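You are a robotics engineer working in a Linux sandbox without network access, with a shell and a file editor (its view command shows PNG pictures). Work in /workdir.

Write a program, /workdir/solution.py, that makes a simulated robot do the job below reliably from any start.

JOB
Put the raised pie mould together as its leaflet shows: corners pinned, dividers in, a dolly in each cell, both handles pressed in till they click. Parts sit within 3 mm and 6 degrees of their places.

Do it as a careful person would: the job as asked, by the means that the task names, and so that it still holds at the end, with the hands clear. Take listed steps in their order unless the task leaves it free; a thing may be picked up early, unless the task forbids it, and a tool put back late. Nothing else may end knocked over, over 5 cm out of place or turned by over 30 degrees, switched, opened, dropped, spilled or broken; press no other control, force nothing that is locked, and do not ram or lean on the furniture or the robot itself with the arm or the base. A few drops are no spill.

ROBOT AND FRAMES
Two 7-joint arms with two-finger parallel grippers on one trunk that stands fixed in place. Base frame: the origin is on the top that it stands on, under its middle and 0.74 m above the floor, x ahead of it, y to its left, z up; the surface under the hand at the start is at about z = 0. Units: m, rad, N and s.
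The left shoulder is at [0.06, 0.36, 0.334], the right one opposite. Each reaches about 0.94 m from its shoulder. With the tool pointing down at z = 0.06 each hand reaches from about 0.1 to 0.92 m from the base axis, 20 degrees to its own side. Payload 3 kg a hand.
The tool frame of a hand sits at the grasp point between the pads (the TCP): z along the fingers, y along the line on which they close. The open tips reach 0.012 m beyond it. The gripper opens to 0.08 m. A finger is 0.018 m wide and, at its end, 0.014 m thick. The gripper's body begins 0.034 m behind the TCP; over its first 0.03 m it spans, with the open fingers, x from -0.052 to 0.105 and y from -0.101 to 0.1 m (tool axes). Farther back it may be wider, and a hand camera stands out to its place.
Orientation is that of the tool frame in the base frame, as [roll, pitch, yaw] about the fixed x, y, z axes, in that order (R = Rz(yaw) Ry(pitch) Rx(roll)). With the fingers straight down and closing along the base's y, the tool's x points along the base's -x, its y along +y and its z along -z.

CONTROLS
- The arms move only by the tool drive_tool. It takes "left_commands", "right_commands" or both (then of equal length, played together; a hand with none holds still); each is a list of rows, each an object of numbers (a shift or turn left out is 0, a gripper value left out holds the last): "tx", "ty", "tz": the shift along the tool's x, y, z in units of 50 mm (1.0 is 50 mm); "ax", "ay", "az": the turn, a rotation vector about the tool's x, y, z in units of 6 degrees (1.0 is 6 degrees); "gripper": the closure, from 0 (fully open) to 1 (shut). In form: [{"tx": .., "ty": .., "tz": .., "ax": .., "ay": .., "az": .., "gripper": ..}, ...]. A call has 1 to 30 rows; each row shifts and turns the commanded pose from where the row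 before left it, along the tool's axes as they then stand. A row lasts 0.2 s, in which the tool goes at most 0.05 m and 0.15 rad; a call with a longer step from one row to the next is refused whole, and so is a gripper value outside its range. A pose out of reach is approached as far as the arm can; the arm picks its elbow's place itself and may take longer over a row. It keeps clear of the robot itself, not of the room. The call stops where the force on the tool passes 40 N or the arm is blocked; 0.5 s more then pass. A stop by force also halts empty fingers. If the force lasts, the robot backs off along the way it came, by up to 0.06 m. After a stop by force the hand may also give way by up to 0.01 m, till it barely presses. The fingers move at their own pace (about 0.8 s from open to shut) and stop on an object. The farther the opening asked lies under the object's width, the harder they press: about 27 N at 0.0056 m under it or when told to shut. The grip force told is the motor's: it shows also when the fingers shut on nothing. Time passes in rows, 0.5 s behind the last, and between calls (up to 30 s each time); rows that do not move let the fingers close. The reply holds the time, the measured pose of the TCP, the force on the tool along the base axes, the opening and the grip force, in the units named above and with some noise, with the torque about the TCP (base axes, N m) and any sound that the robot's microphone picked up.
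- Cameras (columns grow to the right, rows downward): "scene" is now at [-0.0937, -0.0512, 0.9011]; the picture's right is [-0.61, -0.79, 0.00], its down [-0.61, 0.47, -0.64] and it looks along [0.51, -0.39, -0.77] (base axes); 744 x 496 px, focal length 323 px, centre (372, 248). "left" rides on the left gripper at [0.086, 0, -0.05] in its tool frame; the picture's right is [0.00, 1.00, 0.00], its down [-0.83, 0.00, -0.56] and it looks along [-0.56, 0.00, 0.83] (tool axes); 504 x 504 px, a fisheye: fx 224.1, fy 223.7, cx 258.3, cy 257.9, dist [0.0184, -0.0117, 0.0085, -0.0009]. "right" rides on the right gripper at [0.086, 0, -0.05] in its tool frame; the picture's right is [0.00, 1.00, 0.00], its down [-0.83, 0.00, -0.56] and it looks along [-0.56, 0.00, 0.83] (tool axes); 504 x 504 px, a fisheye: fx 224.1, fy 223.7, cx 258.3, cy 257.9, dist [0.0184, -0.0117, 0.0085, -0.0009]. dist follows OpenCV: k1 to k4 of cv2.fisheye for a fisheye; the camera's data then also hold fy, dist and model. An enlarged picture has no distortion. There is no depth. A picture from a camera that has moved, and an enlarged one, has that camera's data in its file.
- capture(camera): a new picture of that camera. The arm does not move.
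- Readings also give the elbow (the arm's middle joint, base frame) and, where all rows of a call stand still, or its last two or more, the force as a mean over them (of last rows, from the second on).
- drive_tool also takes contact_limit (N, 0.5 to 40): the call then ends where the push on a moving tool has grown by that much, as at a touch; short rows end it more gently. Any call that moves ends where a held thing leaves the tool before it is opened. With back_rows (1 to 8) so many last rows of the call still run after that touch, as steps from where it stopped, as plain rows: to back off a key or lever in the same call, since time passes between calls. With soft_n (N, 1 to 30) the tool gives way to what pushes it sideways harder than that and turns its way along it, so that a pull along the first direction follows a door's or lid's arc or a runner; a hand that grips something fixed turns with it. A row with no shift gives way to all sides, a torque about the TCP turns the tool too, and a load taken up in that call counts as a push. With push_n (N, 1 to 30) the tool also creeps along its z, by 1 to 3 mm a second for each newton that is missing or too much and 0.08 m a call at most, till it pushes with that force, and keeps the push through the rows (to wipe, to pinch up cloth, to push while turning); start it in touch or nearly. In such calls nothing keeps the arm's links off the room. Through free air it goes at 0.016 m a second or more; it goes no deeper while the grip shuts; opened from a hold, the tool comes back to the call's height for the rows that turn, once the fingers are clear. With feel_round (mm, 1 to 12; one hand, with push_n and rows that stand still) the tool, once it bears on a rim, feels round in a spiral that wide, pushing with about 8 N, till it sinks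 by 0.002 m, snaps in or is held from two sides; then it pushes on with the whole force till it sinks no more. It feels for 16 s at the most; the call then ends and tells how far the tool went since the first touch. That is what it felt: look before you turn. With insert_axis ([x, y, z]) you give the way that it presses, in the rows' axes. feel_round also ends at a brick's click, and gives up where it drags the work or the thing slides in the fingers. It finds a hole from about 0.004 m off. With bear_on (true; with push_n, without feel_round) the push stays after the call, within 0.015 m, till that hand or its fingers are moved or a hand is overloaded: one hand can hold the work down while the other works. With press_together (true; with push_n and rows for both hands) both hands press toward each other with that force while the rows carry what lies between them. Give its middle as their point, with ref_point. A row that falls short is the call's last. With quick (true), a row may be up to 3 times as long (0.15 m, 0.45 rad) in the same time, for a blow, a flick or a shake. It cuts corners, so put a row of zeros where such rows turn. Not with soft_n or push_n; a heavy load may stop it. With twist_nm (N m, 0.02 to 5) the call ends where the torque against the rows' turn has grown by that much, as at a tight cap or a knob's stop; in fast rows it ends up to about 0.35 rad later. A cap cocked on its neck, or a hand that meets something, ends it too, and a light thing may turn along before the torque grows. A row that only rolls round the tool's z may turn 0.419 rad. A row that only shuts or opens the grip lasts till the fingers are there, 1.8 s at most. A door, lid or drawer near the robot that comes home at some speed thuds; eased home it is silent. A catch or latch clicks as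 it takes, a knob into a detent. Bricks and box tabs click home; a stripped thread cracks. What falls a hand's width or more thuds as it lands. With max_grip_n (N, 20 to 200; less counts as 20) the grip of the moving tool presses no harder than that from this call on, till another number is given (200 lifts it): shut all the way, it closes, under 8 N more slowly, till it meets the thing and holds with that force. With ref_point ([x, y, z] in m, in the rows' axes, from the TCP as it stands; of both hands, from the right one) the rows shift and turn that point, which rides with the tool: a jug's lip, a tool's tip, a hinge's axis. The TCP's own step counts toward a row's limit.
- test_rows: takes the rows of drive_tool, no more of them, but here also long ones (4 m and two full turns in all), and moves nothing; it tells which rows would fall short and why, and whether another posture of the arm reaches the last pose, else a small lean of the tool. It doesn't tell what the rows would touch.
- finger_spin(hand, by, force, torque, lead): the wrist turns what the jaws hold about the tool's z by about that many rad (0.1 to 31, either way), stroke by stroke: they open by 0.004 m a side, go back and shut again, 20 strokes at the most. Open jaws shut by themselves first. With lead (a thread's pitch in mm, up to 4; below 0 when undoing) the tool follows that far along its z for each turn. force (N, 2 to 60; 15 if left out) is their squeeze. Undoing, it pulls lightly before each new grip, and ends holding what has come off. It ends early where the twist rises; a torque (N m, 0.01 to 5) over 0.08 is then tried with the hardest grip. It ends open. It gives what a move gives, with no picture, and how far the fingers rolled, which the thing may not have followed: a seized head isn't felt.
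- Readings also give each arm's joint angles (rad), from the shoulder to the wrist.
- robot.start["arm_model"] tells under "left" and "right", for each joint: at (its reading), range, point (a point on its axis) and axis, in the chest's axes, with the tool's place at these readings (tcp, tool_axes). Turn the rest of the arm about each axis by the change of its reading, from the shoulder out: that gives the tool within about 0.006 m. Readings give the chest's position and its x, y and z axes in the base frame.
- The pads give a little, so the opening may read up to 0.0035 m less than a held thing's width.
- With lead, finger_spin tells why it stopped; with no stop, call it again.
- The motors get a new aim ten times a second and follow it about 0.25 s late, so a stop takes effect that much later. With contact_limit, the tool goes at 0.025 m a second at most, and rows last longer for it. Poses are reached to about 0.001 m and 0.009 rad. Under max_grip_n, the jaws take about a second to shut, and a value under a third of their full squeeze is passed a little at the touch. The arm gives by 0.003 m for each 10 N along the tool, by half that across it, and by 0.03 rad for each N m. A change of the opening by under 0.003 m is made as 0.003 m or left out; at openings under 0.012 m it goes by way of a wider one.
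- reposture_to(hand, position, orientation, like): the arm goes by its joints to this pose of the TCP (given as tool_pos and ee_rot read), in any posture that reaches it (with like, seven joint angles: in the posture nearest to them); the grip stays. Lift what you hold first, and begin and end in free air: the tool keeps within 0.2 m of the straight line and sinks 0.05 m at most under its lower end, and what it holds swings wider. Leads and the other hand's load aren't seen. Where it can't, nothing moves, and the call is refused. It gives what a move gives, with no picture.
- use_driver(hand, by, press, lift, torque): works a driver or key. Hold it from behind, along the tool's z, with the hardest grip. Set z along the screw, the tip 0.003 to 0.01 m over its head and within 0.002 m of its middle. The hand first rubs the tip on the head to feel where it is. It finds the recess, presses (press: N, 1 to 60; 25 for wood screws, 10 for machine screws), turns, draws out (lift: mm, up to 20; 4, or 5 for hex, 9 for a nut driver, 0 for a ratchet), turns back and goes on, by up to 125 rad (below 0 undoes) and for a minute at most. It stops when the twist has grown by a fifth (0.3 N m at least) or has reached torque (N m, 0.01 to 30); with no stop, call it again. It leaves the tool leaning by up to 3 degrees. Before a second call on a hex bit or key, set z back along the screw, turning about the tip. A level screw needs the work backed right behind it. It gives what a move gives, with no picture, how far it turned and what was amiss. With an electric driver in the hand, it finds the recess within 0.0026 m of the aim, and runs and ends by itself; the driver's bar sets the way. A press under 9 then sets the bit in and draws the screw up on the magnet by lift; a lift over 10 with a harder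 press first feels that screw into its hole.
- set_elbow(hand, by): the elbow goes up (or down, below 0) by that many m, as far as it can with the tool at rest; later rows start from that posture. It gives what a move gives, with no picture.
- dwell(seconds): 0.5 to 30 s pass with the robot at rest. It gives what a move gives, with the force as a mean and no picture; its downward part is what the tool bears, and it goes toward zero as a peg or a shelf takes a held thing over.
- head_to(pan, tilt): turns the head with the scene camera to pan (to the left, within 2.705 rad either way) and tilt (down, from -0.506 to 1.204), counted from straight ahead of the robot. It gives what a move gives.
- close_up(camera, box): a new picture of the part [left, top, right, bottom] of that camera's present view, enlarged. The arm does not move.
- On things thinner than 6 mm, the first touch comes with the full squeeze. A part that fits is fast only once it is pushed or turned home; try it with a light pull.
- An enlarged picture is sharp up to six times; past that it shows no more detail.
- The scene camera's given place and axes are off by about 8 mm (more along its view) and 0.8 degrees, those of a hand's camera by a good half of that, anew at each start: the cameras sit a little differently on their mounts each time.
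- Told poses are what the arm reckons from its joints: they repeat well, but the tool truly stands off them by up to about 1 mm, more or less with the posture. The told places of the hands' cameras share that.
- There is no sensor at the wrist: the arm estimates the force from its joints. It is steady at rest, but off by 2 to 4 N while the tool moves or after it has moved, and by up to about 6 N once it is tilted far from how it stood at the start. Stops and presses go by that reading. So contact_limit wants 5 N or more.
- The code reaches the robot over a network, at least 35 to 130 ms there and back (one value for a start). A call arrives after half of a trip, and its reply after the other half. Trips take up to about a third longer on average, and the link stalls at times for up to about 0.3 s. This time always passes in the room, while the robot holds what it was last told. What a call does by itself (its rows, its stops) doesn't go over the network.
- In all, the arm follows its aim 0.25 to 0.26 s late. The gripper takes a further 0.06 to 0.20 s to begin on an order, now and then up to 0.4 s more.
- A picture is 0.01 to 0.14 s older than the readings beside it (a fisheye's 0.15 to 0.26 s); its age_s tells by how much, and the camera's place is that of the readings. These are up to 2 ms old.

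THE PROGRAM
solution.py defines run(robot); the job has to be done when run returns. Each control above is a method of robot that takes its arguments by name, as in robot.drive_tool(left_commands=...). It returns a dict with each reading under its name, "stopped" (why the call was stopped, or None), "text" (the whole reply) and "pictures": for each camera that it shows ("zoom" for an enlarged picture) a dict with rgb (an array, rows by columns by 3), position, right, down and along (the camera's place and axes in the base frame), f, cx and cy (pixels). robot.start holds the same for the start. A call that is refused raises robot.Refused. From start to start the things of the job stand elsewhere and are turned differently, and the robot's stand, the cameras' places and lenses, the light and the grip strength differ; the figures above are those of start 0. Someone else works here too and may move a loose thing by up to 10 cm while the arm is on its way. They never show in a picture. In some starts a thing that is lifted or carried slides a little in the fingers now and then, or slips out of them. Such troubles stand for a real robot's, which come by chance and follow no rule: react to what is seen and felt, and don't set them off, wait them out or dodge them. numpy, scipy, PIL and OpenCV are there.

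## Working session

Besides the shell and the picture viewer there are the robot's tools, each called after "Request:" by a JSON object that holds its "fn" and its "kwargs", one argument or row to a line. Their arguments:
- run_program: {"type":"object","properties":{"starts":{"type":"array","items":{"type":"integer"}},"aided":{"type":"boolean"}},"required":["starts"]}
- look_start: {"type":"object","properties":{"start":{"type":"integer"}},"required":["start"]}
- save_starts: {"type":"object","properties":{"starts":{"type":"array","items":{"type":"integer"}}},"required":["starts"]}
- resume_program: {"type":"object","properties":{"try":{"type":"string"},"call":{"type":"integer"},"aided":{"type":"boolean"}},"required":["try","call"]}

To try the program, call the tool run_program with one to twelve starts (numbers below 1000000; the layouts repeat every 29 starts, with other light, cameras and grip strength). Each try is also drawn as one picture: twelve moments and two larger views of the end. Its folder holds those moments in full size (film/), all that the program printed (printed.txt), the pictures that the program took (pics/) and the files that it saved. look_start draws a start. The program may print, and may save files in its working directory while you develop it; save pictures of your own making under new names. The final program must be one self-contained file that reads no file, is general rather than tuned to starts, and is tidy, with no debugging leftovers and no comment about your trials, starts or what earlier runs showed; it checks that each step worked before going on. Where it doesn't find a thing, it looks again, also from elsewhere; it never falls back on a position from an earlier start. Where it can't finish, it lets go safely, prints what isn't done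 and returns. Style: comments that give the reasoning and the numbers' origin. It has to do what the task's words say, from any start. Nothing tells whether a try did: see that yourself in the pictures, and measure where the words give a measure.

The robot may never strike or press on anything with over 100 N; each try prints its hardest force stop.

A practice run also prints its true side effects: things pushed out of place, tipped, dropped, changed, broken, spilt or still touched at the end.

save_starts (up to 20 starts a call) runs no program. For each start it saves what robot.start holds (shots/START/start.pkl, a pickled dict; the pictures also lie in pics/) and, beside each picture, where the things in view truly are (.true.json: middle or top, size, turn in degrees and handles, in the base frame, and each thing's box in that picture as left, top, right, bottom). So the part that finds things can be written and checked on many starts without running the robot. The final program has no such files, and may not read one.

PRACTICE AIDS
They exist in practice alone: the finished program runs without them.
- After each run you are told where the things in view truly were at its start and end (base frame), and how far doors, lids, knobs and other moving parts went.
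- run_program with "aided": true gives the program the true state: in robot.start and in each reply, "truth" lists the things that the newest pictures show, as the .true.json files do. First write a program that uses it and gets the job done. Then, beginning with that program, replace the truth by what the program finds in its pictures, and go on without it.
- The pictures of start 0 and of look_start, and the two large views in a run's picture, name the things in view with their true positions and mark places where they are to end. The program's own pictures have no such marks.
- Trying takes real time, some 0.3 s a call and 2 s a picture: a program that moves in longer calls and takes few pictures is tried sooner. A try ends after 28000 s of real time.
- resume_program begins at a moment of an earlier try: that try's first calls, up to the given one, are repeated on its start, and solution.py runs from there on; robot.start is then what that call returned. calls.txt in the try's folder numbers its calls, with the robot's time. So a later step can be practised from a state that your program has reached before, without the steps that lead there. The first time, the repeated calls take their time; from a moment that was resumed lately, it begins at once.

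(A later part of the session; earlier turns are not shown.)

```bash
cd /workdir && cat src/d_view.py src/e_scene.py
```

```text
# -------------------------------------------------------------------------- pictures

class View:
    """One picture, the pose of its camera and the (shape, pose) pairs of the hand in it."""

    def __init__(self, picture, camera, hand=()):
        self.data, self.camera, self.hand = picture, camera, list(hand)
        self.rgb = np.asarray(picture["rgb"])
        # Ratios of brightness do not depend on the light; the 12 keeps grain in the dark low.
        self.log = np.log(self.rgb.astype(np.float32) + 12)
        self.fisheye = picture.get("model") == "fisheye"

    def pixels(self, P):
        """Pixel places of points given in the camera's frame."""
        d = self.data
        if self.fisheye:
            r = np.hypot(P[..., 0], P[..., 1]) + 1e-12
            angle = np.arctan2(r, P[..., 2])
            scale = angle * np.polyval([*d["dist"][::-1], 1], np.minimum(angle, 1.6) ** 2) / r
        else:
            scale = 1 / np.maximum(P[..., 2], 1e-6)
        centre = [d["cx"] - 0.5, d["cy"] - 0.5]  # arrays count from a pixel's middle
        return P[..., :2] * scale[..., None] * [d["f"], d.get("fy", d["f"])] + centre

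    def shows(self, uv, rim=4):
        size = np.array(self.rgb.shape[1::-1])
        inside = np.all((uv > rim) & (uv < size - 1 - rim), -1)
        if self.fisheye:  # the lens draws a disc of 254 px radius
            inside &= norm(uv - [self.data["cx"], self.data["cy"]]) < 252 - rim
        return inside


def seen_edges(view, shape, T, screens):
    """Edge points of a shape (T: shape to camera) that the view shows, 3 px or more apart."""
    eye = inv(T)[:3, 3]
    points = shape.points + shape.radius[:, None] * unit(np.cross(shape.along, shape.points - eye))
    uv = view.pixels(apply(T, points))
    run = view.pixels(apply(T, points + shape.along * Shape.STEP * MM)) - uv
    length = np.minimum(norm(run), 3) * view.shows(uv)
    keep = np.flatnonzero(np.diff(np.floor(np.cumsum(length) / 3), prepend=0))
    keep = keep[~shape.hides(eye, points[keep], -0.1 * MM)]
    for screen, S in screens:
        keep = keep[~screen.hides(inv(S)[:3, 3], apply(inv(S) @ T, points[keep]), 0.7 * MM)]
    return points[keep], uv[keep], unit(run[keep])


def edge_strength(view, uv, run, reach, taps):
    """Contrast across the drawn edges, from -reach to +reach pixels off them."""
    pitch = reach / (taps // 2)
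    blur = max(0.6, 0.6 * float(np.median(pitch)))
    image = cv2.GaussianBlur(view.log, (0, 0), blur)
    steps = (np.arange(taps + 2) - taps // 2 - 1) * pitch[:, None]
    across = uv[:, None] + steps[..., None] * (run[:, None, ::-1] * [-1, 1])
    profile = 0
    for side in (-1.5, 0, 1.5):
        at = (across + side * run[:, None]).astype(np.float32)
        profile = profile + cv2.remap(image, at, None, cv2.INTER_CUBIC,
                                      borderMode=cv2.BORDER_REPLICATE) / 3
    slope = norm(profile[:, 2:] - profile[:, :-2]) / (2 * pitch[:, None])
    return slope * np.hypot(blur, 0.8)


class Fit:
    """Fits numbers x (0 = as expected) so that drawn edges fall on edges in the pictures.

    Each sight is (view, shape, place, screens): place(x) is the shape's pose in the camera's
    frame, screens are the (shape, pose) pairs that may hide it.  spread says how far each
    number may be off.  support is the share of the drawn edges that were found, in the
    direction where it is least: a thing that has slid along its long edges keeps those.
    """

    TAPS = 41
    FAINT = 0.035  # contrast at which an edge counts half; grain and wood stay below it

    def __init__(self, sights, spread):
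        self.sights = sights
        self.spread = np.array(spread, float)
        self.x = np.zeros(len(spread))
        self.support, self.count = 0.0, 0
        width = 1.0
        while width > 0.02 and self.search(width) > 6:
            width *= 0.4
        for _ in range(3):
            self.settle()

    def gather(self, width):
        """Per edge point: pixels moved per unit of x, reach in pixels, contrasts, direction."""
        out = []
        for view, shape, place, screens in self.sights:
            points, uv, run = seen_edges(view, shape, place(self.x), screens)
            if len(points):
                normal = run[:, ::-1] * [-1, 1]
                J = np.stack([((view.pixels(apply(place(self.x + d), points)) - uv) * normal).sum(1)
                              for d in 1e-6 * np.eye(len(self.x))], 1) / 1e-6
                reach = np.clip(2.5 * width * norm(J * self.spread), 5, 150)
                out.append((J, reach, edge_strength(view, uv, run, reach, self.TAPS), run))
        return [np.concatenate(column) for column in zip(*out)] if out else None

    def search(self, width):
        """Try many x at once and take the best; returns the reach in pixels that it had."""
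        data = self.gather(width)
        if data is None:
            return 0
        # The few edges across a thin plate get as much say as the many along it.
        run = data[3]
        say = np.cumsum((run @ np.linalg.inv(run.T @ run + 8 * np.eye(2)) * run).sum(1))
        J, reach, contrast, _ = (a[np.searchsorted(say, np.linspace(0, say[-1], 400))] for a in data)
        half = self.TAPS // 2
        crest = contrast / (maximum_filter1d(contrast, 5, axis=1) + 1e-9)
        merit = crest ** 2 * contrast ** 2 / (contrast ** 2 + (2 * self.FAINT) ** 2)
        merit[:, [0, -1]] = merit.mean(1, keepdims=True)
        best, cloud = np.zeros((1, len(self.x))), width * self.spread
        for count in (3000, 1500, 700, 400):
            tries = best[RNG.integers(len(best), size=count)]
            tries = np.vstack([best, tries + RNG.normal(size=tries.shape) * cloud])
            tap = np.clip(np.rint(tries @ (J.T * half / reach)).astype(int) + half, 0, 2 * half)
            score = merit[np.arange(len(J)), tap].mean(1)
            score -= 0.003 * (((self.x + tries) / self.spread) ** 2).sum(1)
            best, cloud = tries[np.argsort(-score)[:24]], cloud * 0.4
        self.x = self.x + best[0]
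        return np.percentile(reach, 75)

    def settle(self):
        """Least squares on the nearest crests of contrast, to a fraction of a pixel."""
        data = self.gather(0)
        if data is None:
            return
        J, reach, contrast, run = data
        left, mid, right = contrast[:, :-2], contrast[:, 1:-1], contrast[:, 2:]
        merit = ((mid > left) & (mid >= right)) * mid ** 2 / (mid ** 2 + self.FAINT ** 2)
        tap = np.arange(1, self.TAPS - 1) - self.TAPS // 2
        tap = tap + np.clip((right - left) / np.maximum(2 * (2 * mid - left - right), 1e-9), -1, 1)
        where = tap * reach[:, None] / (self.TAPS // 2)
        rows, step = np.arange(len(J)), 0 * self.x
        prior = 3 / self.spread ** 2  # neighbours on an edge err alike: three count as one
        for gate in (2.0, 1.5, 1.0, 1.0):
            off = where - (J @ step)[:, None]
            near = merit * np.exp(-0.5 * (off / gate) ** 2)
            pick = near.argmax(1)
            weight = near[rows, pick]
            H = (J.T * weight) @ J + np.diag(prior)
            step = np.linalg.solve(H, (J.T * weight) @ where[rows, pick] - prior * self.x)
        self.x = self.x + step
        found = (merit * mid)[rows, pick] / (contrast.max(1) + 1e-9)
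        found *= np.exp(-0.5 * (off[rows, pick] / 0.7) ** 2)
        self.support = eigvalsh((run.T * found) @ run, run.T @ run + np.eye(2))[0]
        self.count = len(J)

# ----------------------------------------------------------------------------- scene

# A fit's support is 0.5 to 0.7 where the thing is, and 0.2 to 0.35 where it is not.
SURE, LIKELY = 0.45, 0.37
UNSEEN = -1.0


class Thing:
    """A shape at a pose.  It moves with its holder: the rack, block, base or hand."""

    def __init__(self, name, shape, T, holder=None, kind=None):
        self.name, self.shape, self.kind = name, shape, kind
        self.width = None    # between the pads, while it is held
        self.astray = False  # a part that stands neither on the table nor down in a slot
        self.home = False    # down in its place and, if a handle, clicked in
        self.put(T, holder)

    def put(self, T, holder):
        self.holder = holder
        self.local = inv(pose_of(holder)) @ T

    @property
    def pose(self):
        return pose_of(self.holder) @ self.local

    def corners(self):
        return apply(self.pose, self.shape.corners())


def pose_of(holder):
    return holder.pose if holder else np.eye(4)


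class TopView:
    """The table from above, on a grid, at any height; made from several pictures."""

    CELL = 0.003
    XS, YS = np.arange(-0.1, 0.8, CELL), np.arange(-1.0, 0.7, CELL)

    def __init__(self, views, load=None):
        self.views = views
        self.clear = np.ones(views[0].rgb.shape[:2], np.uint8)
        if load:  # a part in the hand covers the same pixels in every picture
            uv = views[-1].pixels(apply(inv(views[-1].camera) @ load.pose, load.shape.points))
            cv2.fillConvexPoly(self.clear, cv2.convexHull(uv.astype(np.int32)), 0)
            self.clear = cv2.erode(self.clear, np.ones((21, 21)))
        self.layers = {}

    def layer(self, cue, z):
        """A cue at height z (mm), as a mean in which the nearest cameras count most."""
        if (cue, z) not in self.layers:
            grid = np.stack(np.meshgrid(self.XS, self.YS, z * MM, indexing="ij"), -1)[:, :, 0]
            total, weights = 0, 1.0
            for view in self.views:
                P = apply(inv(view.camera), grid)
                uv = view.pixels(P).astype(np.float32)
                # Most of a picture is grey table: its median takes out light and colour cast.
                grey = np.median(view.log[40:300, 100:400], (0, 1))
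                image = cv2.remap(view.log, uv, None, cv2.INTER_LINEAR) - grey
                weight = view.shows(uv, 6) * cv2.remap(self.clear, uv, None, 0) / norm(P) ** 5
                total, weights = total + weight * getattr(self, cue)(image), weights + weight
            self.layers[cue, z] = gaussian_filter(total / weights, 0.7)
        return self.layers[cue, z]

    @staticmethod
    def wood(image):
        return np.clip((image[..., 0] - image[..., 2] - 0.15) / 0.3, 0, 1)

    @staticmethod
    def light(image):
        return np.clip(image.mean(2), -0.6, 0.6)

    @staticmethod
    def edge(image):
        """+1 on an edge along x, -1 on one along y: twice its heading, as a complex number."""
        gx, gy = np.gradient(image, axis=(0, 1))
        doubled = ((gy - 1j * gx) ** 2).mean(2)
        return doubled / (abs(doubled) + 0.04 ** 2)

    def scan(self, probes, yaws, allowed):
        """Yield score and pose where a pattern of (cue, weight, z, points) probes fits best."""
        best = np.full(allowed.shape, -9, np.float32)
        heading = np.zeros(allowed.shape)
        pad, (rows, columns) = 90, allowed.shape
        for yaw in yaws:
            score = np.zeros_like(best)
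            for cue, weight, z, points in probes:
                spin = np.exp(-2j * yaw) if cue == "edge" else 1
                field = (self.layer(cue, z) * spin).real * weight / len(points)
                field = np.pad(field.astype(np.float32), pad)
                cells = points * MM @ flat(yaw=yaw)[:2, :2].T / self.CELL
                for i, j in np.rint(cells).astype(int) + pad:
                    score += field[i:i + rows, j:j + columns]
            heading[score > best] = yaw
            best = np.maximum(best, score)
        best[~allowed] = -9
        while best.max() > 0:
            i, j = np.unravel_index(best.argmax(), best.shape)
            yield best[i, j], flat(self.XS[i], self.YS[j], 0, heading[i, j])
            best[max(i - 5, 0):i + 6, max(j - 5, 0):j + 6] = -9

    def table_side(self):
        """y of the table's right edge: the one long line along x beyond the arm's foot."""
        score = self.layer("edge", 0).real[(self.XS > 0.08) & (self.XS < 0.6)].mean(0)
        score[self.YS > FOOT[1, 3] - 0.15] = 0
        note('side', self.YS[score.argmax()].round(3), score.max().round(2))
        return self.YS[score.argmax()] if score.max() > 0.25 else None

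    def nearest(self, T):
        return sorted(self.views, key=lambda view: apart(view.camera, T))[:2]

    def inside(self, T, low, high):
        grid = np.stack(np.meshgrid(self.XS, self.YS, 0, indexing="ij"), -1)[:, :, 0]
        P = apply(inv(T), grid)
        return np.all((P > low) & (P < high), -1)


def rim(half_x, half_y, count):
    """Points round a rectangle."""
    t = np.linspace(-1, 1, count, endpoint=False)
    one = np.ones(count)
    return np.c_[np.r_[t, one, -t, -one] * half_x, np.r_[-one, t, one, -t] * half_y]


def level_edges(items, z, weights):
    """Probes for the edges at height z (mm) that run along x and along y."""
    points = np.vstack([apply(T, shape.points) for shape, T in items]) / MM
    along = np.vstack([shape.along @ T[:3, :3].T for shape, T in items])
    found = [points[(abs(points[:, 2] - z) < 1) & (abs(along[:, k]) > 0.9), :2] for k in (0, 1)]
    return [("edge", sign * weight, z, spots[::len(spots) // 40 + 1])
            for sign, weight, spots in zip((1, -1), weights, found) if weight and len(spots)]


def pattern(shape, riders):
    """How to search the top view for a shape: its probes and the headings to try."""
    if shape is LEAFLET:  # its white margin against the darker table; it faces the robot
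        probes = [("light", sign, 3, np.c_[np.linspace(-200, 200, 16), np.full(16, 2 + 6 * sign)])
                  for sign in (1, -1)]
        for z, sign in itertools.product((25, 50, 85), (1, -1)):
            x, y = 210 - 6 * sign, z / np.tan(LEAFLET_SLOPE)
            probes.append(("light", sign / 3, z, np.array([(x, y), (-x, y)])))
        return probes, np.arange(-0.4, 0.4, 0.02) - PI / 2
    if shape is DOLLY.shape:  # wood within its knob and body, none round them
        rings = ((0.5, 85, 6), (0.3, 50, 16), (0.2, 3, 16), (-0.3, 85, 26), (-0.4, 50, 30),
                 (-0.3, 3, 30))
        return [("wood", w, z, rim(r, r, 3)) for w, z, r in rings], np.arange(0, PI / 2, 0.13)
    x, y, z = np.rint(shape.bounds()[1] / MM)
    items = [(shape, np.eye(4))] + [(part.shape, part.local) for part in riders]
    wall_tops = level_edges(items, z + 60, (0.5, 0))
    if shape is BASE:
        return level_edges(items[:1], z, (0.7, 0.7)) + wall_tops, np.arange(0, 2 * PI, 0.04)
    probes = [("wood", 0.6, z, rim(x - 6, y - 6, 5)), ("wood", 0.4, z, rim(0.57 * x, 0.57 * y, 2)),
              ("wood", -0.5, z, rim(x + 6, y + 6, 4)), ("wood", -0.5, 3, rim(x + 6, y + 6, 4))]
    for part in riders:  # black handles and brass heads tell the block's front from its back
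        if part.kind in (HANDLE, PIN):
            weight, height = (-0.2, 50) if part.kind is HANDLE else (0.03, 85)
            probes.append(("wood", weight, height, part.local[None, :2, 3] / MM))
    return probes + level_edges(items[:1], z, (0.15, 0.15)) + wall_tops, np.arange(0, 2 * PI, 0.05)


class Scene:
    """What is known of the table."""

    def __init__(self):
        self.things = []
        self.base, self.rack, self.block = (
            Thing(name, shape, np.eye(4))
            for name, shape in (("base", BASE), ("rack", RACK), ("block", BLOCK)))
        self.side = UNSEEN  # y of the table's right edge; the room's wall stands just beyond it
        self.back = 1.0   # x of the wall behind the table
        self.left = 0.8   # y from which on the other kit lies

    def riders(self, holder):
        return [thing for thing in self.things if thing.holder is holder]

    def imagine(self):
        """A copy of the scene in which things can be moved about, and each thing's twin in it."""
        later, twin = copy.copy(self), {thing: copy.copy(thing) for thing in self.things}
        later.things, later.base = list(twin.values()), twin[self.base]
        for thing in later.things:
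            thing.holder = twin.get(thing.holder, thing.holder)
        return later, twin

    def loose(self, kind):
        return [part for part in self.things if part.kind is kind and part.holder is not self.base]

    def open_places(self, kind):
        """Empty places on the base, the farthest from the arm's foot first."""
        taken = [part.local for part in self.riders(self.base) if part.kind is kind]
        places = [T for T in kind.places if all(apart(T, other) > 0.02 for other in taken)]
        return sorted(places, key=lambda T: -apart(self.base.pose @ T, FOOT))

    def screens(self, view, member):
        """What may hide a thing in a picture."""
        return view.hand + [(other.shape, inv(view.camera) @ other.pose)
                            for other in self.things if other is not member]

    def measure(self, thing, views, spread, pivot=None, alone=False):
        """Fit a thing's pose.  spread: (x, y, z in mm, turns in mrad) in the pivot's frame."""
        pivot = thing.pose if pivot is None else pivot
        members, sights = [thing] + ([] if alone else self.riders(thing)), []
        for view, member in itertools.product(views, members):
            A, B = inv(view.camera) @ pivot, inv(pivot) @ member.pose
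            sights.append((view, member.shape, lambda x, A=A, B=B: A @ moved(x) @ B,
                           self.screens(view, member)))
        fit = Fit(sights, np.maximum(spread, 1e-3) * 0.001)
        fit.pose = pivot @ moved(fit.x) @ inv(pivot) @ thing.pose
        note('   fit', thing.name, 'held' * (type(thing.holder).__name__ == 'Arm') + 'alone' * alone, (fit.x * 1000).round(1), 'sup %.2f n %d' % (fit.support, fit.count))
        return fit

    def measure_on_table(self, thing, views, far=3, alone=False):
        """Fit a thing that may have slid on the table by some mm."""
        swing = 0.7 * far / abs(thing.shape.corners()[:, :2]).max()  # as far at its ends
        return self.measure(thing, views, (far, far, 0.7, 2, 2, swing),
                            flat(*thing.corners().mean(0)[:2]), alone)

    def find(self, thing, top, known):
        """Put a thing where the top view shows it; False if it is nowhere to be seen.

        A thing that is known already is sought round its last place and heading.
        """
        probes, yaws = pattern(thing.shape, self.riders(thing))
        before, allowed = thing.pose, top.inside(np.eye(4), -2, (2, self.left + 0.1, 2))
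        if known:
            allowed &= top.inside(on_table(before), -0.16, 0.16)
            yaws = yaws if thing.kind else yaws[abs(wrap(yaws - yaw_of(before))) < 1.2]
        for other in self.things:
            if other is not thing and not other.holder:
                low, high = other.shape.bounds()
                allowed &= ~top.inside(other.pose, low - 0.018, high + 0.018)
        best = 0, None
        for score, T in itertools.islice(top.scan(probes, yaws, allowed), 5):
            thing.put(T, None)
            fit = self.measure_on_table(thing, top.nearest(T), 4)
            note('      score %.2f' % score)
            likely = fit.support > LIKELY or thing.shape is LEAFLET  # that is drawn only roughly
            if likely and score + fit.support > max(best[0], 1.05):
                best = score + fit.support, on_table(fit.pose)
        thing.put(best[1] if best[0] else before, None)
        note('find', thing.name, best[0], thing.pose[:2, 3], np.degrees(yaw_of(thing.pose)))
        return best[0] > 0
```

```bash
cd /workdir && cat src/f_arm.py src/g_plan.py
```

```text
# ------------------------------------------------------------------- arm's geometry
# The right arm of robot.start["arm_model"], as Denavit-Hartenberg rows (a, d, sin alpha).

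FOOT = flat(0.06, -0.36, 0.001)
ROWS = ((0, 0.333, 0), (0, 0, -1), (0, 0.316, 1), (0.0825, 0, 1),
        (-0.0825, 0.384, -1), (0, 0, 1), (0.088, 0, 1))
TOOL = flat(z=0.207)
SIGN, ZERO = np.array([1, 1, 1, -1, 1, -1, 1]), np.array([0, 0, 0, 0, 0, PI, PI])
LOW = np.array([-2.862, -1.727, -2.862, 0.105, -2.862, -0.575, -3.647])
HIGH = np.array([2.862, 1.727, 2.862, 3.036, 2.862, 3.124, 2.076])
JOINT_ROOM = 0.03
REST = np.array([0, -0.5, 0, 1.85, 0, 1.8, 0])  # hand 0.6 m up, above the other arm's work

# Its outline as chains of balls: (joint frame, radius, from, to, how many), in mm.
LIMBS = ((0, 75, (-80, 35, 30), (-80, -35, 30), 2), (0, 76, (0, 0, 20), (0, 0, 50), 2),
         (0, 64, (0, 0, 90), (0, 0, 120), 2),
         (1, 60, (0, 0, -180), (0, 0, -150), 2), (1, 60, (0, 0, -120), (0, -80, 0), 5),
         (2, 60, (0, 0, -40), (0, 0, 40), 3), (2, 60, (0, 0, 80), (0, -120, 0), 5),
         (2, 60, (0, -170, 0), (0, -170, 0), 1), (3, 60, (0, 0, -90), (82, 55, 0), 4),
         (4, 60, (0, 0, 0), (0, 0, 0), 1), (4, 60, (0, 0, 55), (-82, 80, 0), 4),
         (5, 58, (0, 0, -260), (0, 35, -180), 3), (5, 42, (0, 75, -140), (0, 90, -50), 4),
         (5, 55, (0, 75, 0), (0, 10, 0), 3), (6, 52, (44, 0, 0), (44, 0, 0), 1),
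         (7, 50, (0, 0, -20), (0, 0, 85), 4))
BALL_FRAME = np.concatenate([[frame] * n for frame, _, _, _, n in LIMBS])
BALL_RADIUS = np.concatenate([[radius] * n for _, radius, _, _, n in LIMBS]) * MM
BALL_MIDDLE = np.concatenate([np.linspace(a, b, n) for _, _, a, b, n in LIMBS]) * MM


def link(i, angle):
    a, d, sin_alpha = ROWS[i]
    c, s = np.cos(angle), np.sin(angle)
    T = np.tile(flat(z=d), np.shape(angle) + (1, 1))
    T[..., 0, 0], T[..., 0, 1], T[..., 1, 0], T[..., 1, 1] = c, -s, s, c
    return pose((a, 0, 0), (sin_alpha * PI / 2, 0, 0)) @ T


def joint_room(q):
    return np.minimum(q - LOW, HIGH - q).min(-1)


class Linkage:
    """Kinematics of one arm; the left one is the mirror image of the right."""

    def __init__(self, name):
        self.name = name
        self.side = np.array([1, 1 if name == "right" else -1, 1])
        self.mirror = np.outer([*self.side, 1], [*self.side, 1])

    def chain(self, q):
        """Frames of the foot, the seven joints and the tool, for one posture or many."""
        angle = np.asarray(q) * SIGN + ZERO
        frames = [np.tile(FOOT, angle.shape[:-1] + (1, 1))]
        for i in range(7):
            frames.append(frames[-1] @ link(i, angle[..., i]))
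        return np.stack(frames + [frames[-1] @ TOOL], -3) * self.mirror

    def balls(self, frames):
        at = frames[..., BALL_FRAME, :, :]
        return (at[..., :3, :3] @ (BALL_MIDDLE * self.side)[..., None])[..., 0] + at[..., :3, 3]

    def postures(self, T, count=130):
        """Postures that put the tool at T: closed form for each of many angles of joint 7."""
        T = T * self.mirror
        t7 = np.tile(np.linspace(LOW[6], HIGH[6], count) + PI, 4)
        wrist_over, shoulder = np.repeat([0, 0, 1, 1], count), np.repeat([1, -1, 1, -1], count)
        R6 = T[:3, :3] @ link(6, t7)[:, :3, :3].swapaxes(1, 2)
        wrist = (T @ inv(TOOL))[:3, 3] - ROWS[6][0] * R6[:, :, 0]
        v = np.einsum("nij,ni->nj", R6, raised(FOOT, ROWS[0][1])[:3, 3] - wrist)
        upper, crank, fore = ROWS[2][1], ROWS[3][0], ROWS[4][1]
        l1, l2 = np.hypot(upper, crank), np.hypot(fore, crank)
        with np.errstate(invalid="ignore"):  # out of reach gives NaN, which fails the last test
            t4 = np.arccos((l1 ** 2 + l2 ** 2 - norm(v) ** 2) / (2 * l1 * l2))
            t4 -= PI + np.arctan2(crank, upper) + np.arctan2(crank, fore)
            a = crank - crank * np.cos(t4) - upper * np.sin(t4)
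            b = crank * np.sin(t4) - upper * np.cos(t4) - fore
            t5 = np.arcsin(v[:, 2] / a)
            t5 = np.where(wrist_over, PI - t5, t5)
            t6 = np.arctan2(b, a * np.cos(t5)) - np.arctan2(v[:, 1], v[:, 0])
            R3 = R6 @ (link(3, t4) @ link(4, t5) @ link(5, t6))[:, :3, :3].swapaxes(1, 2)
            t2 = shoulder * np.arccos(np.clip(R3[:, 2, 2], -1, 1))
            t1 = np.arctan2(shoulder * R3[:, 1, 2], shoulder * R3[:, 0, 2])
            t3 = np.arctan2(shoulder * R3[:, 2, 1], -shoulder * R3[:, 2, 0])
            q = (np.stack([t1, t2, t3, t4, t5, t6, t7], 1) - ZERO) * SIGN
            q = wrap(q - (LOW + HIGH) / 2) + (LOW + HIGH) / 2
            return q[joint_room(q) > JOINT_ROOM]

    def follow(self, q, T):
        """Postures after a short straight move to T by least joint motion, as drive_tool goes."""
        for _ in range(3):
            F = self.chain(q) * self.mirror
            axes, tool, goal = F[:, 1:8, :3, 2] * SIGN[:, None], F[:, 8], T * self.mirror
            J = np.concatenate([np.cross(axes, tool[:, None, :3, 3] - F[:, 1:8, :3, 3]), axes], 2)
            turn = np.cross(tool[:, :3, :3], goal[None, :3, :3], axis=1).sum(2) / 2
            miss = np.concatenate([goal[:3, 3] - tool[:, :3, 3], turn], 1)[..., None]
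            q = q + (J @ np.linalg.solve(J.swapaxes(1, 2) @ J + 1e-6 * np.eye(6), miss))[..., 0]
        return q


# ------------------------------------------------------------------------ free room

class Boxes:
    """Boxes with their middles, axes and half sizes."""

    def __init__(self, middle, axes, half):
        self.middle, self.axes, self.half = middle, axes, half

    @staticmethod
    def of(items):
        rows = [(apply(T, (low + high) / 2), T[:3, :3], (high - low) / 2)
                for shape, T in items for low, high in shape.boxes]
        return Boxes(*map(np.array, zip(*rows)))

    def to_points(self, points):
        """Distance from each point to the nearest box."""
        local = points @ np.hstack(self.axes) - (self.middle[:, None] @ self.axes).ravel()
        beyond = np.maximum(abs(local) - self.half.ravel(), 0) ** 2
        return np.sqrt((beyond[..., 0::3] + beyond[..., 1::3] + beyond[..., 2::3]).min(-1))

    def lowest(self, poses):
        """Height of the lowest corner, for each pose of these boxes."""
        up = poses[:, 2, :3]
        reach = (abs(up @ self.axes) * self.half[:, None]).sum(2)
        return (self.middle @ up.T - reach).min(0) + poses[:, 2, 3]

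    def to_boxes(self, other, poses, enough=0.04):
        """For each pose of the other boxes, a lower bound on their distance from these."""
        middle = other.middle @ poses[:, :3, :3].swapaxes(1, 2) + poses[:, None, :3, 3]
        local = middle @ np.hstack(self.axes) - (self.middle[:, None] @ self.axes).ravel()
        local = local.reshape(*middle.shape[:2], -1, 3)
        rough = norm(np.maximum(abs(local) - self.half, 0)) - norm(other.half)[:, None]
        n, i, j = np.nonzero(rough < enough)
        R = self.axes[j].swapaxes(1, 2) @ poses[n, :3, :3] @ other.axes[i]
        d, mine, theirs = local[n, i, j], self.half[j], other.half[i]
        gap_a = abs(d) - mine - (abs(R) @ theirs[..., None])[..., 0]
        gap_b = abs(d[:, None] @ R)[:, 0] - theirs - (mine[:, None] @ abs(R))[:, 0]
        out = np.full(len(poses), enough)
        np.minimum.at(out, n, np.maximum(norm(np.maximum(gap_a, 0)), norm(np.maximum(gap_b, 0))))
        return out


def hand_shapes(gap):
    fingers = [(FINGER, flat(yaw=k * PI) @ flat(y=gap / 2)) for k in (0, 1)]
    return fingers + [(PALM, np.eye(4)), (CAMERA, np.eye(4))]


class Room:
    """How much free room an arm has among the things, with an opening and perhaps a load."""

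    def __init__(self, scene, arm, gap, without=None, load=None):
        self.arm = arm
        fixed, sheet, wedge = Shape(), Shape(), Shape()
        fixed.block((-2000, 2000), (-2000, scene.side / MM - 15), (0, 2000))  # side wall
        fixed.block((scene.back / MM, 2000), (-2000, 2000), (0, 2000))        # back wall
        fixed.block((-110, 80), (-28, 28), (0, 102))                          # camera mast
        fixed.block((-120, 0), (-18, 18), (0, 1000))
        fixed.block((100, 700), (scene.left / MM, 900), (0, 50))              # the other kit
        sheet.block((-210, 210), (0, 327), (-60, 2))
        wedge.block((-210, 210), (95, 190), (0, 133))
        resting = arm.other.chain(arm.other.q)
        self.other = arm.other.balls(resting)
        large = [(fixed, np.eye(4))] + [(shape, resting[8] @ T) for shape, T in hand_shapes(0.08)]
        small = [(TABLE, np.eye(4))]
        for thing in scene.things:
            if thing.shape is LEAFLET:
                large += [(wedge, thing.pose), (sheet, thing.pose @ pose(turn=(LEAFLET_SLOPE, 0, 0)))]
            elif without is None or without not in (thing, thing.holder):
                small.append((thing.shape, thing.pose))
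        self.large, self.small = Boxes.of(large), Boxes.of(small)
        self.hand = Boxes.of(hand_shapes(gap) + ([load] if load else []))

    def for_hand(self, tools):
        """Room round the hand; less is counted near the large things, which are known roughly."""
        return np.minimum(self.large.to_boxes(self.hand, tools, 0.044) - 0.004,
                          self.small.to_boxes(self.hand, tools))

    def for_arm(self, frames):
        """Room between the arm and the things, the other arm, itself and its own hand."""
        balls, r = self.arm.balls(frames), BALL_RADIUS
        trunk, moving = BALL_FRAME <= 2, BALL_FRAME > 0
        wrist, before_wrist = slice(-12, None), slice(0, -9)
        room = (self.large.to_points(balls[:, moving]) - r[moving]).min(1)
        n, k = np.nonzero((balls[..., 2] - r < 0.15) & ~trunk)
        np.minimum.at(room, n, self.small.to_points(balls[n, k]) - r[k])
        itself = norm(balls[:, wrist, None] - balls[:, None, trunk]) - r[trunk] - r[wrist, None]
        other = cdist(balls[:, ~trunk].reshape(-1, 3), self.other) - r
        other = other.min(1).reshape(len(balls), -1) - r[~trunk]
        both = np.concatenate([balls[:, before_wrist], self.other + 0 * balls], 1)
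        hand = self.hand.to_points((both - frames[:, 8, None, :3, 3]) @ frames[:, 8, :3, :3])
        hand = hand - np.r_[r[before_wrist], r]
        return np.min([room, itself.min((1, 2)), other.min(1), hand.min(1)], 0)

# -------------------------------------------------------------------------- planning

ARM_ROOM = 0.014   # the balls stand for the arm to within about 6 mm
HAND_ROOM = 0.002  # straight above a measured part the hand keeps its line to 1 mm
LIFT = 0.12        # takes any part over the tallest thing, a dolly in its cell (103 mm)

# Leans of the hand, best first.  A slight one shows the camera a part's lower end, a strong
# one reaches nearer to the arm's foot or keeps the hand off a wall.
LEANS = (0.2, 0.1, 0.0, 0.3, -0.1, 0.45, -0.2, 0.6, -0.35, 0.8, -0.5, 1.0, -0.7, 1.15, 1.3)


def strain(room, q):
    """How unwelcome postures are: near a joint's end or near anything; inf if too near."""
    free, joints = room.for_arm(room.arm.chain(q)), joint_room(q)
    cost = (np.maximum(0.06 - free, 0) / 0.03) ** 2 + (np.maximum(0.3 - joints, 0) / 0.2) ** 2
    return np.where((free > ARM_ROOM) & (joints > JOINT_ROOM), cost, np.inf)


def backed(T, by):
    """A tool pose drawn back: straight up, or as steeply as slanting pads allow."""
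    up, closing = np.eye(3)[2], T[:3, 1]
    return pose(by * unit(up - closing * closing[2] * (abs(closing[2]) > 0.4))) @ T


def descents(room, T, least):
    """Postures, at least `least` above T, from which the tool goes straight down to it."""
    found = [np.zeros((0, 8))]
    free = room.for_hand(np.array([backed(T, z) for z in np.linspace(0, LIFT, 16)])).min()
    q = room.arm.postures(T) if free > HAND_ROOM else []
    cost = np.zeros(len(q))
    for z in np.linspace(0, LIFT, 5):
        if not len(q):
            break
        before, q = q, room.arm.follow(q, backed(T, z))
        swing = abs(q - before).max(1)  # large near a singular posture
        cost = np.maximum(cost, strain(room, q) + (swing / 0.4) ** 4)
        q, cost = q[cost < 9], cost[cost < 9]
        if z >= least:
            found.append(np.c_[q, cost + 10 * (LIFT - z) + (0.002 / free) ** 2])
    found = np.vstack(found)
    return found[:, :7], found[:, 7]


@functools.cache
def grips(kind):
    """(cost, tool on the part, width between the pads) of every grip, the handiest first."""
    part, body = Boxes.of([(kind.shape, np.eye(4))]), Boxes.of(hand_shapes(0)[2:])
    found = []
    for (rank, lean), hold in itertools.product(enumerate(LEANS), kind.holds):
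        corner = 10.3 * np.cos(lean) + 8.9 * abs(np.sin(lean))  # of a fingertip, below the TCP
        hand = (pose((hold.shift * MM, 0, 0), (hold.slant, 0, 0))
                @ in_mm(0, 0, corner - (4 if hold.slant else 0)) @ hand_down(0, lean))
        for yaw in np.arange(0, 360, 22.5 if hold.heading is None else 180) + (hold.heading or 0):
            grip = in_mm(0, 0, hold.floor, yaw) @ hand
            if part.to_boxes(body, grip[None])[0] > 0.004:
                cost = 0.15 * rank + 0.1 * abs(hold.shift) + 5 * abs(hold.slant)
                found.append((cost, grip, hold.width * MM))
    return sorted(found, key=lambda row: row[0])


TAKE_PLAY, PUT_PLAY = 0.010, 0.007  # opening beyond the part's width


class Way:
    """One end of a transfer: descents of the hand round a part, worked out once each."""

    def __init__(self, scene, arm, part, play, least):
        self.rooms = {hold.width * MM: Room(scene, arm, hold.width * MM + play, without=part)
                      for hold in part.kind.holds}
        self.least, self.known = least, {}

    def __call__(self, T, width):
        key = width, *T.round(4).ravel()
            self.known[key] = descents(self.rooms[width], T, self.least)


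def way_to_take(scene, arm, part):
    return Way(scene, arm, part, TAKE_PLAY, 0.05)


def way_to_put(scene, arm, part):
    return Way(scene, arm, part, PUT_PLAY, part.kind.gates[0] + 0.01)


# grip: the tool on the part.  place: the part on its new holder (None: the table).
# over_part and over_place: postures straight above the two.
Plan = collections.namedtuple("Plan", "cost part grip width holder place over_part over_place")


def plan_transfer(scene, arm, part, holder, places):
    """The best grip and postures to take a part to one of some places, or None."""
    kind, best = part.kind, None
    taking, putting = way_to_take(scene, arm, part), way_to_put(scene, arm, part)
    held = part.holder is arm
    turns = np.linspace(0, 2 * PI, kind.turns or 16, endpoint=False)
    places = [place @ flat(yaw=turn) for place in places for turn in turns]
    for extra, grip, width in [(0, inv(part.local), part.width)] if held else grips(kind):
        if best and best.cost < extra + 0.6:
            continue
        take, take_cost = (arm.q[None], np.zeros(1)) if held else taking(part.pose @ grip, width)
        for place in places if len(take) else ():
            put, put_cost = putting(pose_of(holder) @ place @ grip, width)
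            if len(put):
                travel = abs(take - arm.q).max(1)[:, None] + 2 * abs(take[:, None] - put).max(2)
                cost = take_cost[:, None] + 1.5 * put_cost + 0.15 * travel + extra
                i, j = np.unravel_index(cost.argmin(), cost.shape)
                if not best or cost[i, j] < best.cost:
                    best = Plan(cost[i, j], part, grip, width, holder, place, take[i], put[j])
    return best


def floor_room(scene, thing, poses):
    """Free table round a thing if it stood at each of the poses."""
    ends = Shape()
    ends.block((-2000, 2000), (-2000, scene.side / MM), (0, 50))
    ends.block((-2000, 2000), (scene.left / MM, 2000), (0, 50))
    ends.block((-2000, 0), (-2000, 2000), (0, 50))
    ends.block((0, 132), (-425, -295), (0, 50))  # the arm's foot
    others = [(other.shape, other.pose) for other in scene.things
              if other is not thing and not other.holder]
    body = Boxes.of([(thing.shape, np.eye(4))])
    return Boxes.of(others + [(ends, np.eye(4))]).to_boxes(body, np.array(poses))


def free_spots(scene, part):
    """(holder, pose on it) where a part can be set down for a while."""
    spots = [(holder, T) for holder, slots in ((scene.rack, IN_RACK), (scene.block, IN_BLOCK))
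             for kind, T in slots if kind is part.kind
             and all(apart(rider.local, T) > 0.01 for rider in scene.riders(holder))]
    if part.kind in (DOLLY, HANDLE):  # these stand on the bare table, best well off the foot
        ring = [on_table(FOOT) @ flat(yaw=yaw) @ flat(reach) for reach in (0.35, 0.3, 0.4, 0.25)
                for yaw in sorted(np.arange(-1.5, 1.5, 0.15), key=abs)]
        spots += [(None, T) for T, free in zip(ring, floor_room(scene, part, ring)) if free > 0.03]
    return spots[:12]


def plan_relay(scene, arm, part, places):
    """A transfer to a free spot from which another grip takes the part on to its place."""
    for holder, T in free_spots(scene, part):
        later, twin = scene.imagine()
        twin[part].put(pose_of(holder) @ T, None)
        if plan_transfer(later, arm, twin[part], later.base, places):
            plan = plan_transfer(scene, arm, part, holder, [T])
            if plan:
                return plan
    return None


def excess_strain(scene, arm, part, slots, place):
    """0 if a part goes from one of the slots to a place with ease, up to 30 if not at all."""
    taking, putting, least = way_to_take(scene, arm, part), way_to_put(scene, arm, part), 30
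    for _, grip, width in grips(part.kind):
        cost = putting(place @ grip, width)[1].min(initial=99) - 2.5
        if cost < least:
            direct = any(len(taking(slot @ grip, width)[1]) for slot in slots)
            least = min(least, cost + (0 if direct else 8))
        if least <= 0:
            return 0
    return least


def hardship(scene, arm, T, enough=np.inf):
    """How hard the outer places still to be filled are to reach if the base stands at T."""
    later, total = scene.imagine()[0], 0
    later.base.put(T, None)
    for kind in ORDER:
        slots = [part.pose for part in later.loose(kind)]
        for part, place in zip(later.loose(kind), later.open_places(kind)):
            if kind in (SHORT, LONG, HANDLE) and total < enough:
                total += excess_strain(later, arm, part, slots, T @ place)
            part.put(T @ place, later.base)
    return total


def tow_path(start, change):
    return [start @ flat(*change * share) for share in np.linspace(0, 1, 7)[1:]]


def plan_tow(scene, arm, part):
    """A grip on a part in the base to drag the base by, if that makes the rest easier."""
    base, best = scene.base, None
    steps = np.arange(-0.15, 0.151, 0.015)
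    # A part at the base's end can only pull it lengthwise; a long wall is near its middle.
    sideways, turns = (steps, np.arange(-0.45, 0.46, 0.15)) if part.kind is LONG else ([0], [0])
    changes = np.array(list(itertools.product(steps, sideways, [0], turns)))
    ends = np.array([base.pose @ flat(*change) for change in changes])
    price = 4 + 40 * norm(changes[:, :2]) + 10 * abs(changes[:, 3])
    # A quick guess at the hardship, to pick the few moves that are worth working out.
    spots = (ends[:, None] @ np.array(HANDLE.places + LONG.places))[..., :2, 3]
    crowding = (np.maximum(0.215 - norm(spots - FOOT[:2, 3]), 0)
                + np.maximum(scene.side + 0.15 - spots[..., 1], 0)).sum(1)
    needed = min(floor_room(scene, base, [base.pose])[0], 0.008) - 0.001
    free = np.flatnonzero(floor_room(scene, base, ends) > needed)
    least = hardship(scene, arm, base.pose)
    for i in sorted(free, key=lambda i: price[i] + 300 * crowding[i])[:25]:
        path = tow_path(base.pose, changes[i])
        if price[i] < least and floor_room(scene, base, path).min() > needed:
            cost = price[i] + hardship(scene, arm, ends[i], least - price[i])
            plan = cost < least and plan_drag(scene, arm, part, path)
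            if plan:
                least, best = cost, plan
    note('tow', least, best and (inv(base.pose) @ best.place)[:2, 3], best and yaw_of(inv(base.pose) @ best.place))
    return best


def plan_drag(scene, arm, part, path):
    """The handiest grip on a part in the base with which the arm can follow the base's path."""
    taking, best = way_to_take(scene, arm, part), None
    for extra, grip, width in grips(part.kind):
        over, cost = taking(part.pose @ grip, width)
        room = Room(scene, arm, width + TAKE_PLAY, without=scene.base)
        tools = [T @ part.local @ grip for T in [scene.base.pose] + path]
        tools.append(backed(tools[-1], 0.05))
        if len(over) and room.for_hand(np.array(tools)).min() > 0.008:
            q = over
            for T in tools:
                q = arm.follow(q, T)
                cost = np.maximum(cost, strain(room, q))
            cost = cost + extra + 0.3 * abs(over - arm.q).max(1)
            if cost.min() < (best.cost if best else np.inf):
                best = Plan(cost.min(), part, grip, width, None, path[-1], over[cost.argmin()], None)
    return best


def plan_next(scene, arm, kind):
    """The next transfer of a part of that kind: to its place, or else to a spot on the way."""
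    parts = sorted(scene.loose(kind), key=lambda part: -part.pose[1, 3])  # by the wall last
    parts, places = scene.riders(arm) or parts, scene.open_places(kind)
    plans = itertools.chain(
        (plan_transfer(scene, arm, part, scene.base, [T]) for T in places for part in parts),
        (plan_relay(scene, arm, part, places) for part in parts))
    return next(filter(None, plans), None)


class Route:
    """Finds postures between which the arm can go by its joints without touching anything."""

    # Room for the arm, room for the hand, height of the hand's or the load's lowest corner.
    NEEDS = np.array([0.025, 0.02, 0.115])

    def __init__(self, room, start, goal):
        self.room, self.ends = room, np.array([start, goal])
        self.at_ends = self.margins(self.ends) - [0.002, 0.001, 0.004]

    def margins(self, q):
        frames = self.room.arm.chain(q)
        return np.c_[self.room.for_arm(frames), self.room.for_hand(frames[:, 8]),
                     self.room.hand.lowest(frames[:, 8])]

    def reach(self, a, b, ease):
        """Share of the line from a to b that is free; near a tight end less room has to do."""
        line = np.linspace(a, b, int(norm(b - a) / 0.04) + 3)
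        away = np.maximum(cdist(line, self.ends) - 0.05, 0)[..., None] * [0.03, 0.03, 0.1]
        needs = np.minimum(self.NEEDS * (1 - 0.4 * ease), (self.at_ends + away * (1 - ease)).min(1))
        for first in range(0, len(line), 24):
            piece = slice(first, first + 24)
            free = (self.margins(line[piece]) > needs[piece]).all(1)
            if not free.all():
                return max(first + free.argmin() - 1, 0) / len(line)
        return 1

    def find(self):
        """Grow a tree from each end towards random postures till they meet, then cut corners."""
        trees = [[[end]] for end in self.ends]
        for attempt in range(1500):
            ease, side = min(attempt / 600, 0.85), attempt % 2
            aim = self.ends[1]
            if attempt:
                about = self.ends[0] + RNG.random() * (self.ends[1] - self.ends[0])
                scatter = RNG.normal(size=7) * RNG.uniform(0.1, min(0.3 + attempt / 60, 1.5))
                aim = np.clip(about + scatter, LOW + 0.06, HIGH - 0.06)
            for tree in trees[side], trees[1 - side]:
                branch = tree[norm(np.array([b[-1] for b in tree]) - aim).argmin()]
                share = self.reach(branch[-1], aim, ease)
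                if share == 0:
                    break
                aim = aim if share == 1 else branch[-1] + 0.8 * share * (aim - branch[-1])
                tree.append(branch + [aim])
            if share == 1:
                note('route', attempt)
                return self.shortened(trees[0][-1] + trees[1][-1][-2::-1], ease)
        raise Trouble("the arm has no free way")

    def shortened(self, path, ease):
        out, i = [], 0
        while i < len(path) - 1:
            i = next(j for j in range(len(path) - 1, i, -1)
                     if j == i + 1 or self.reach(path[i], path[j], ease) == 1)
            out.append(path[i])
        return out
```

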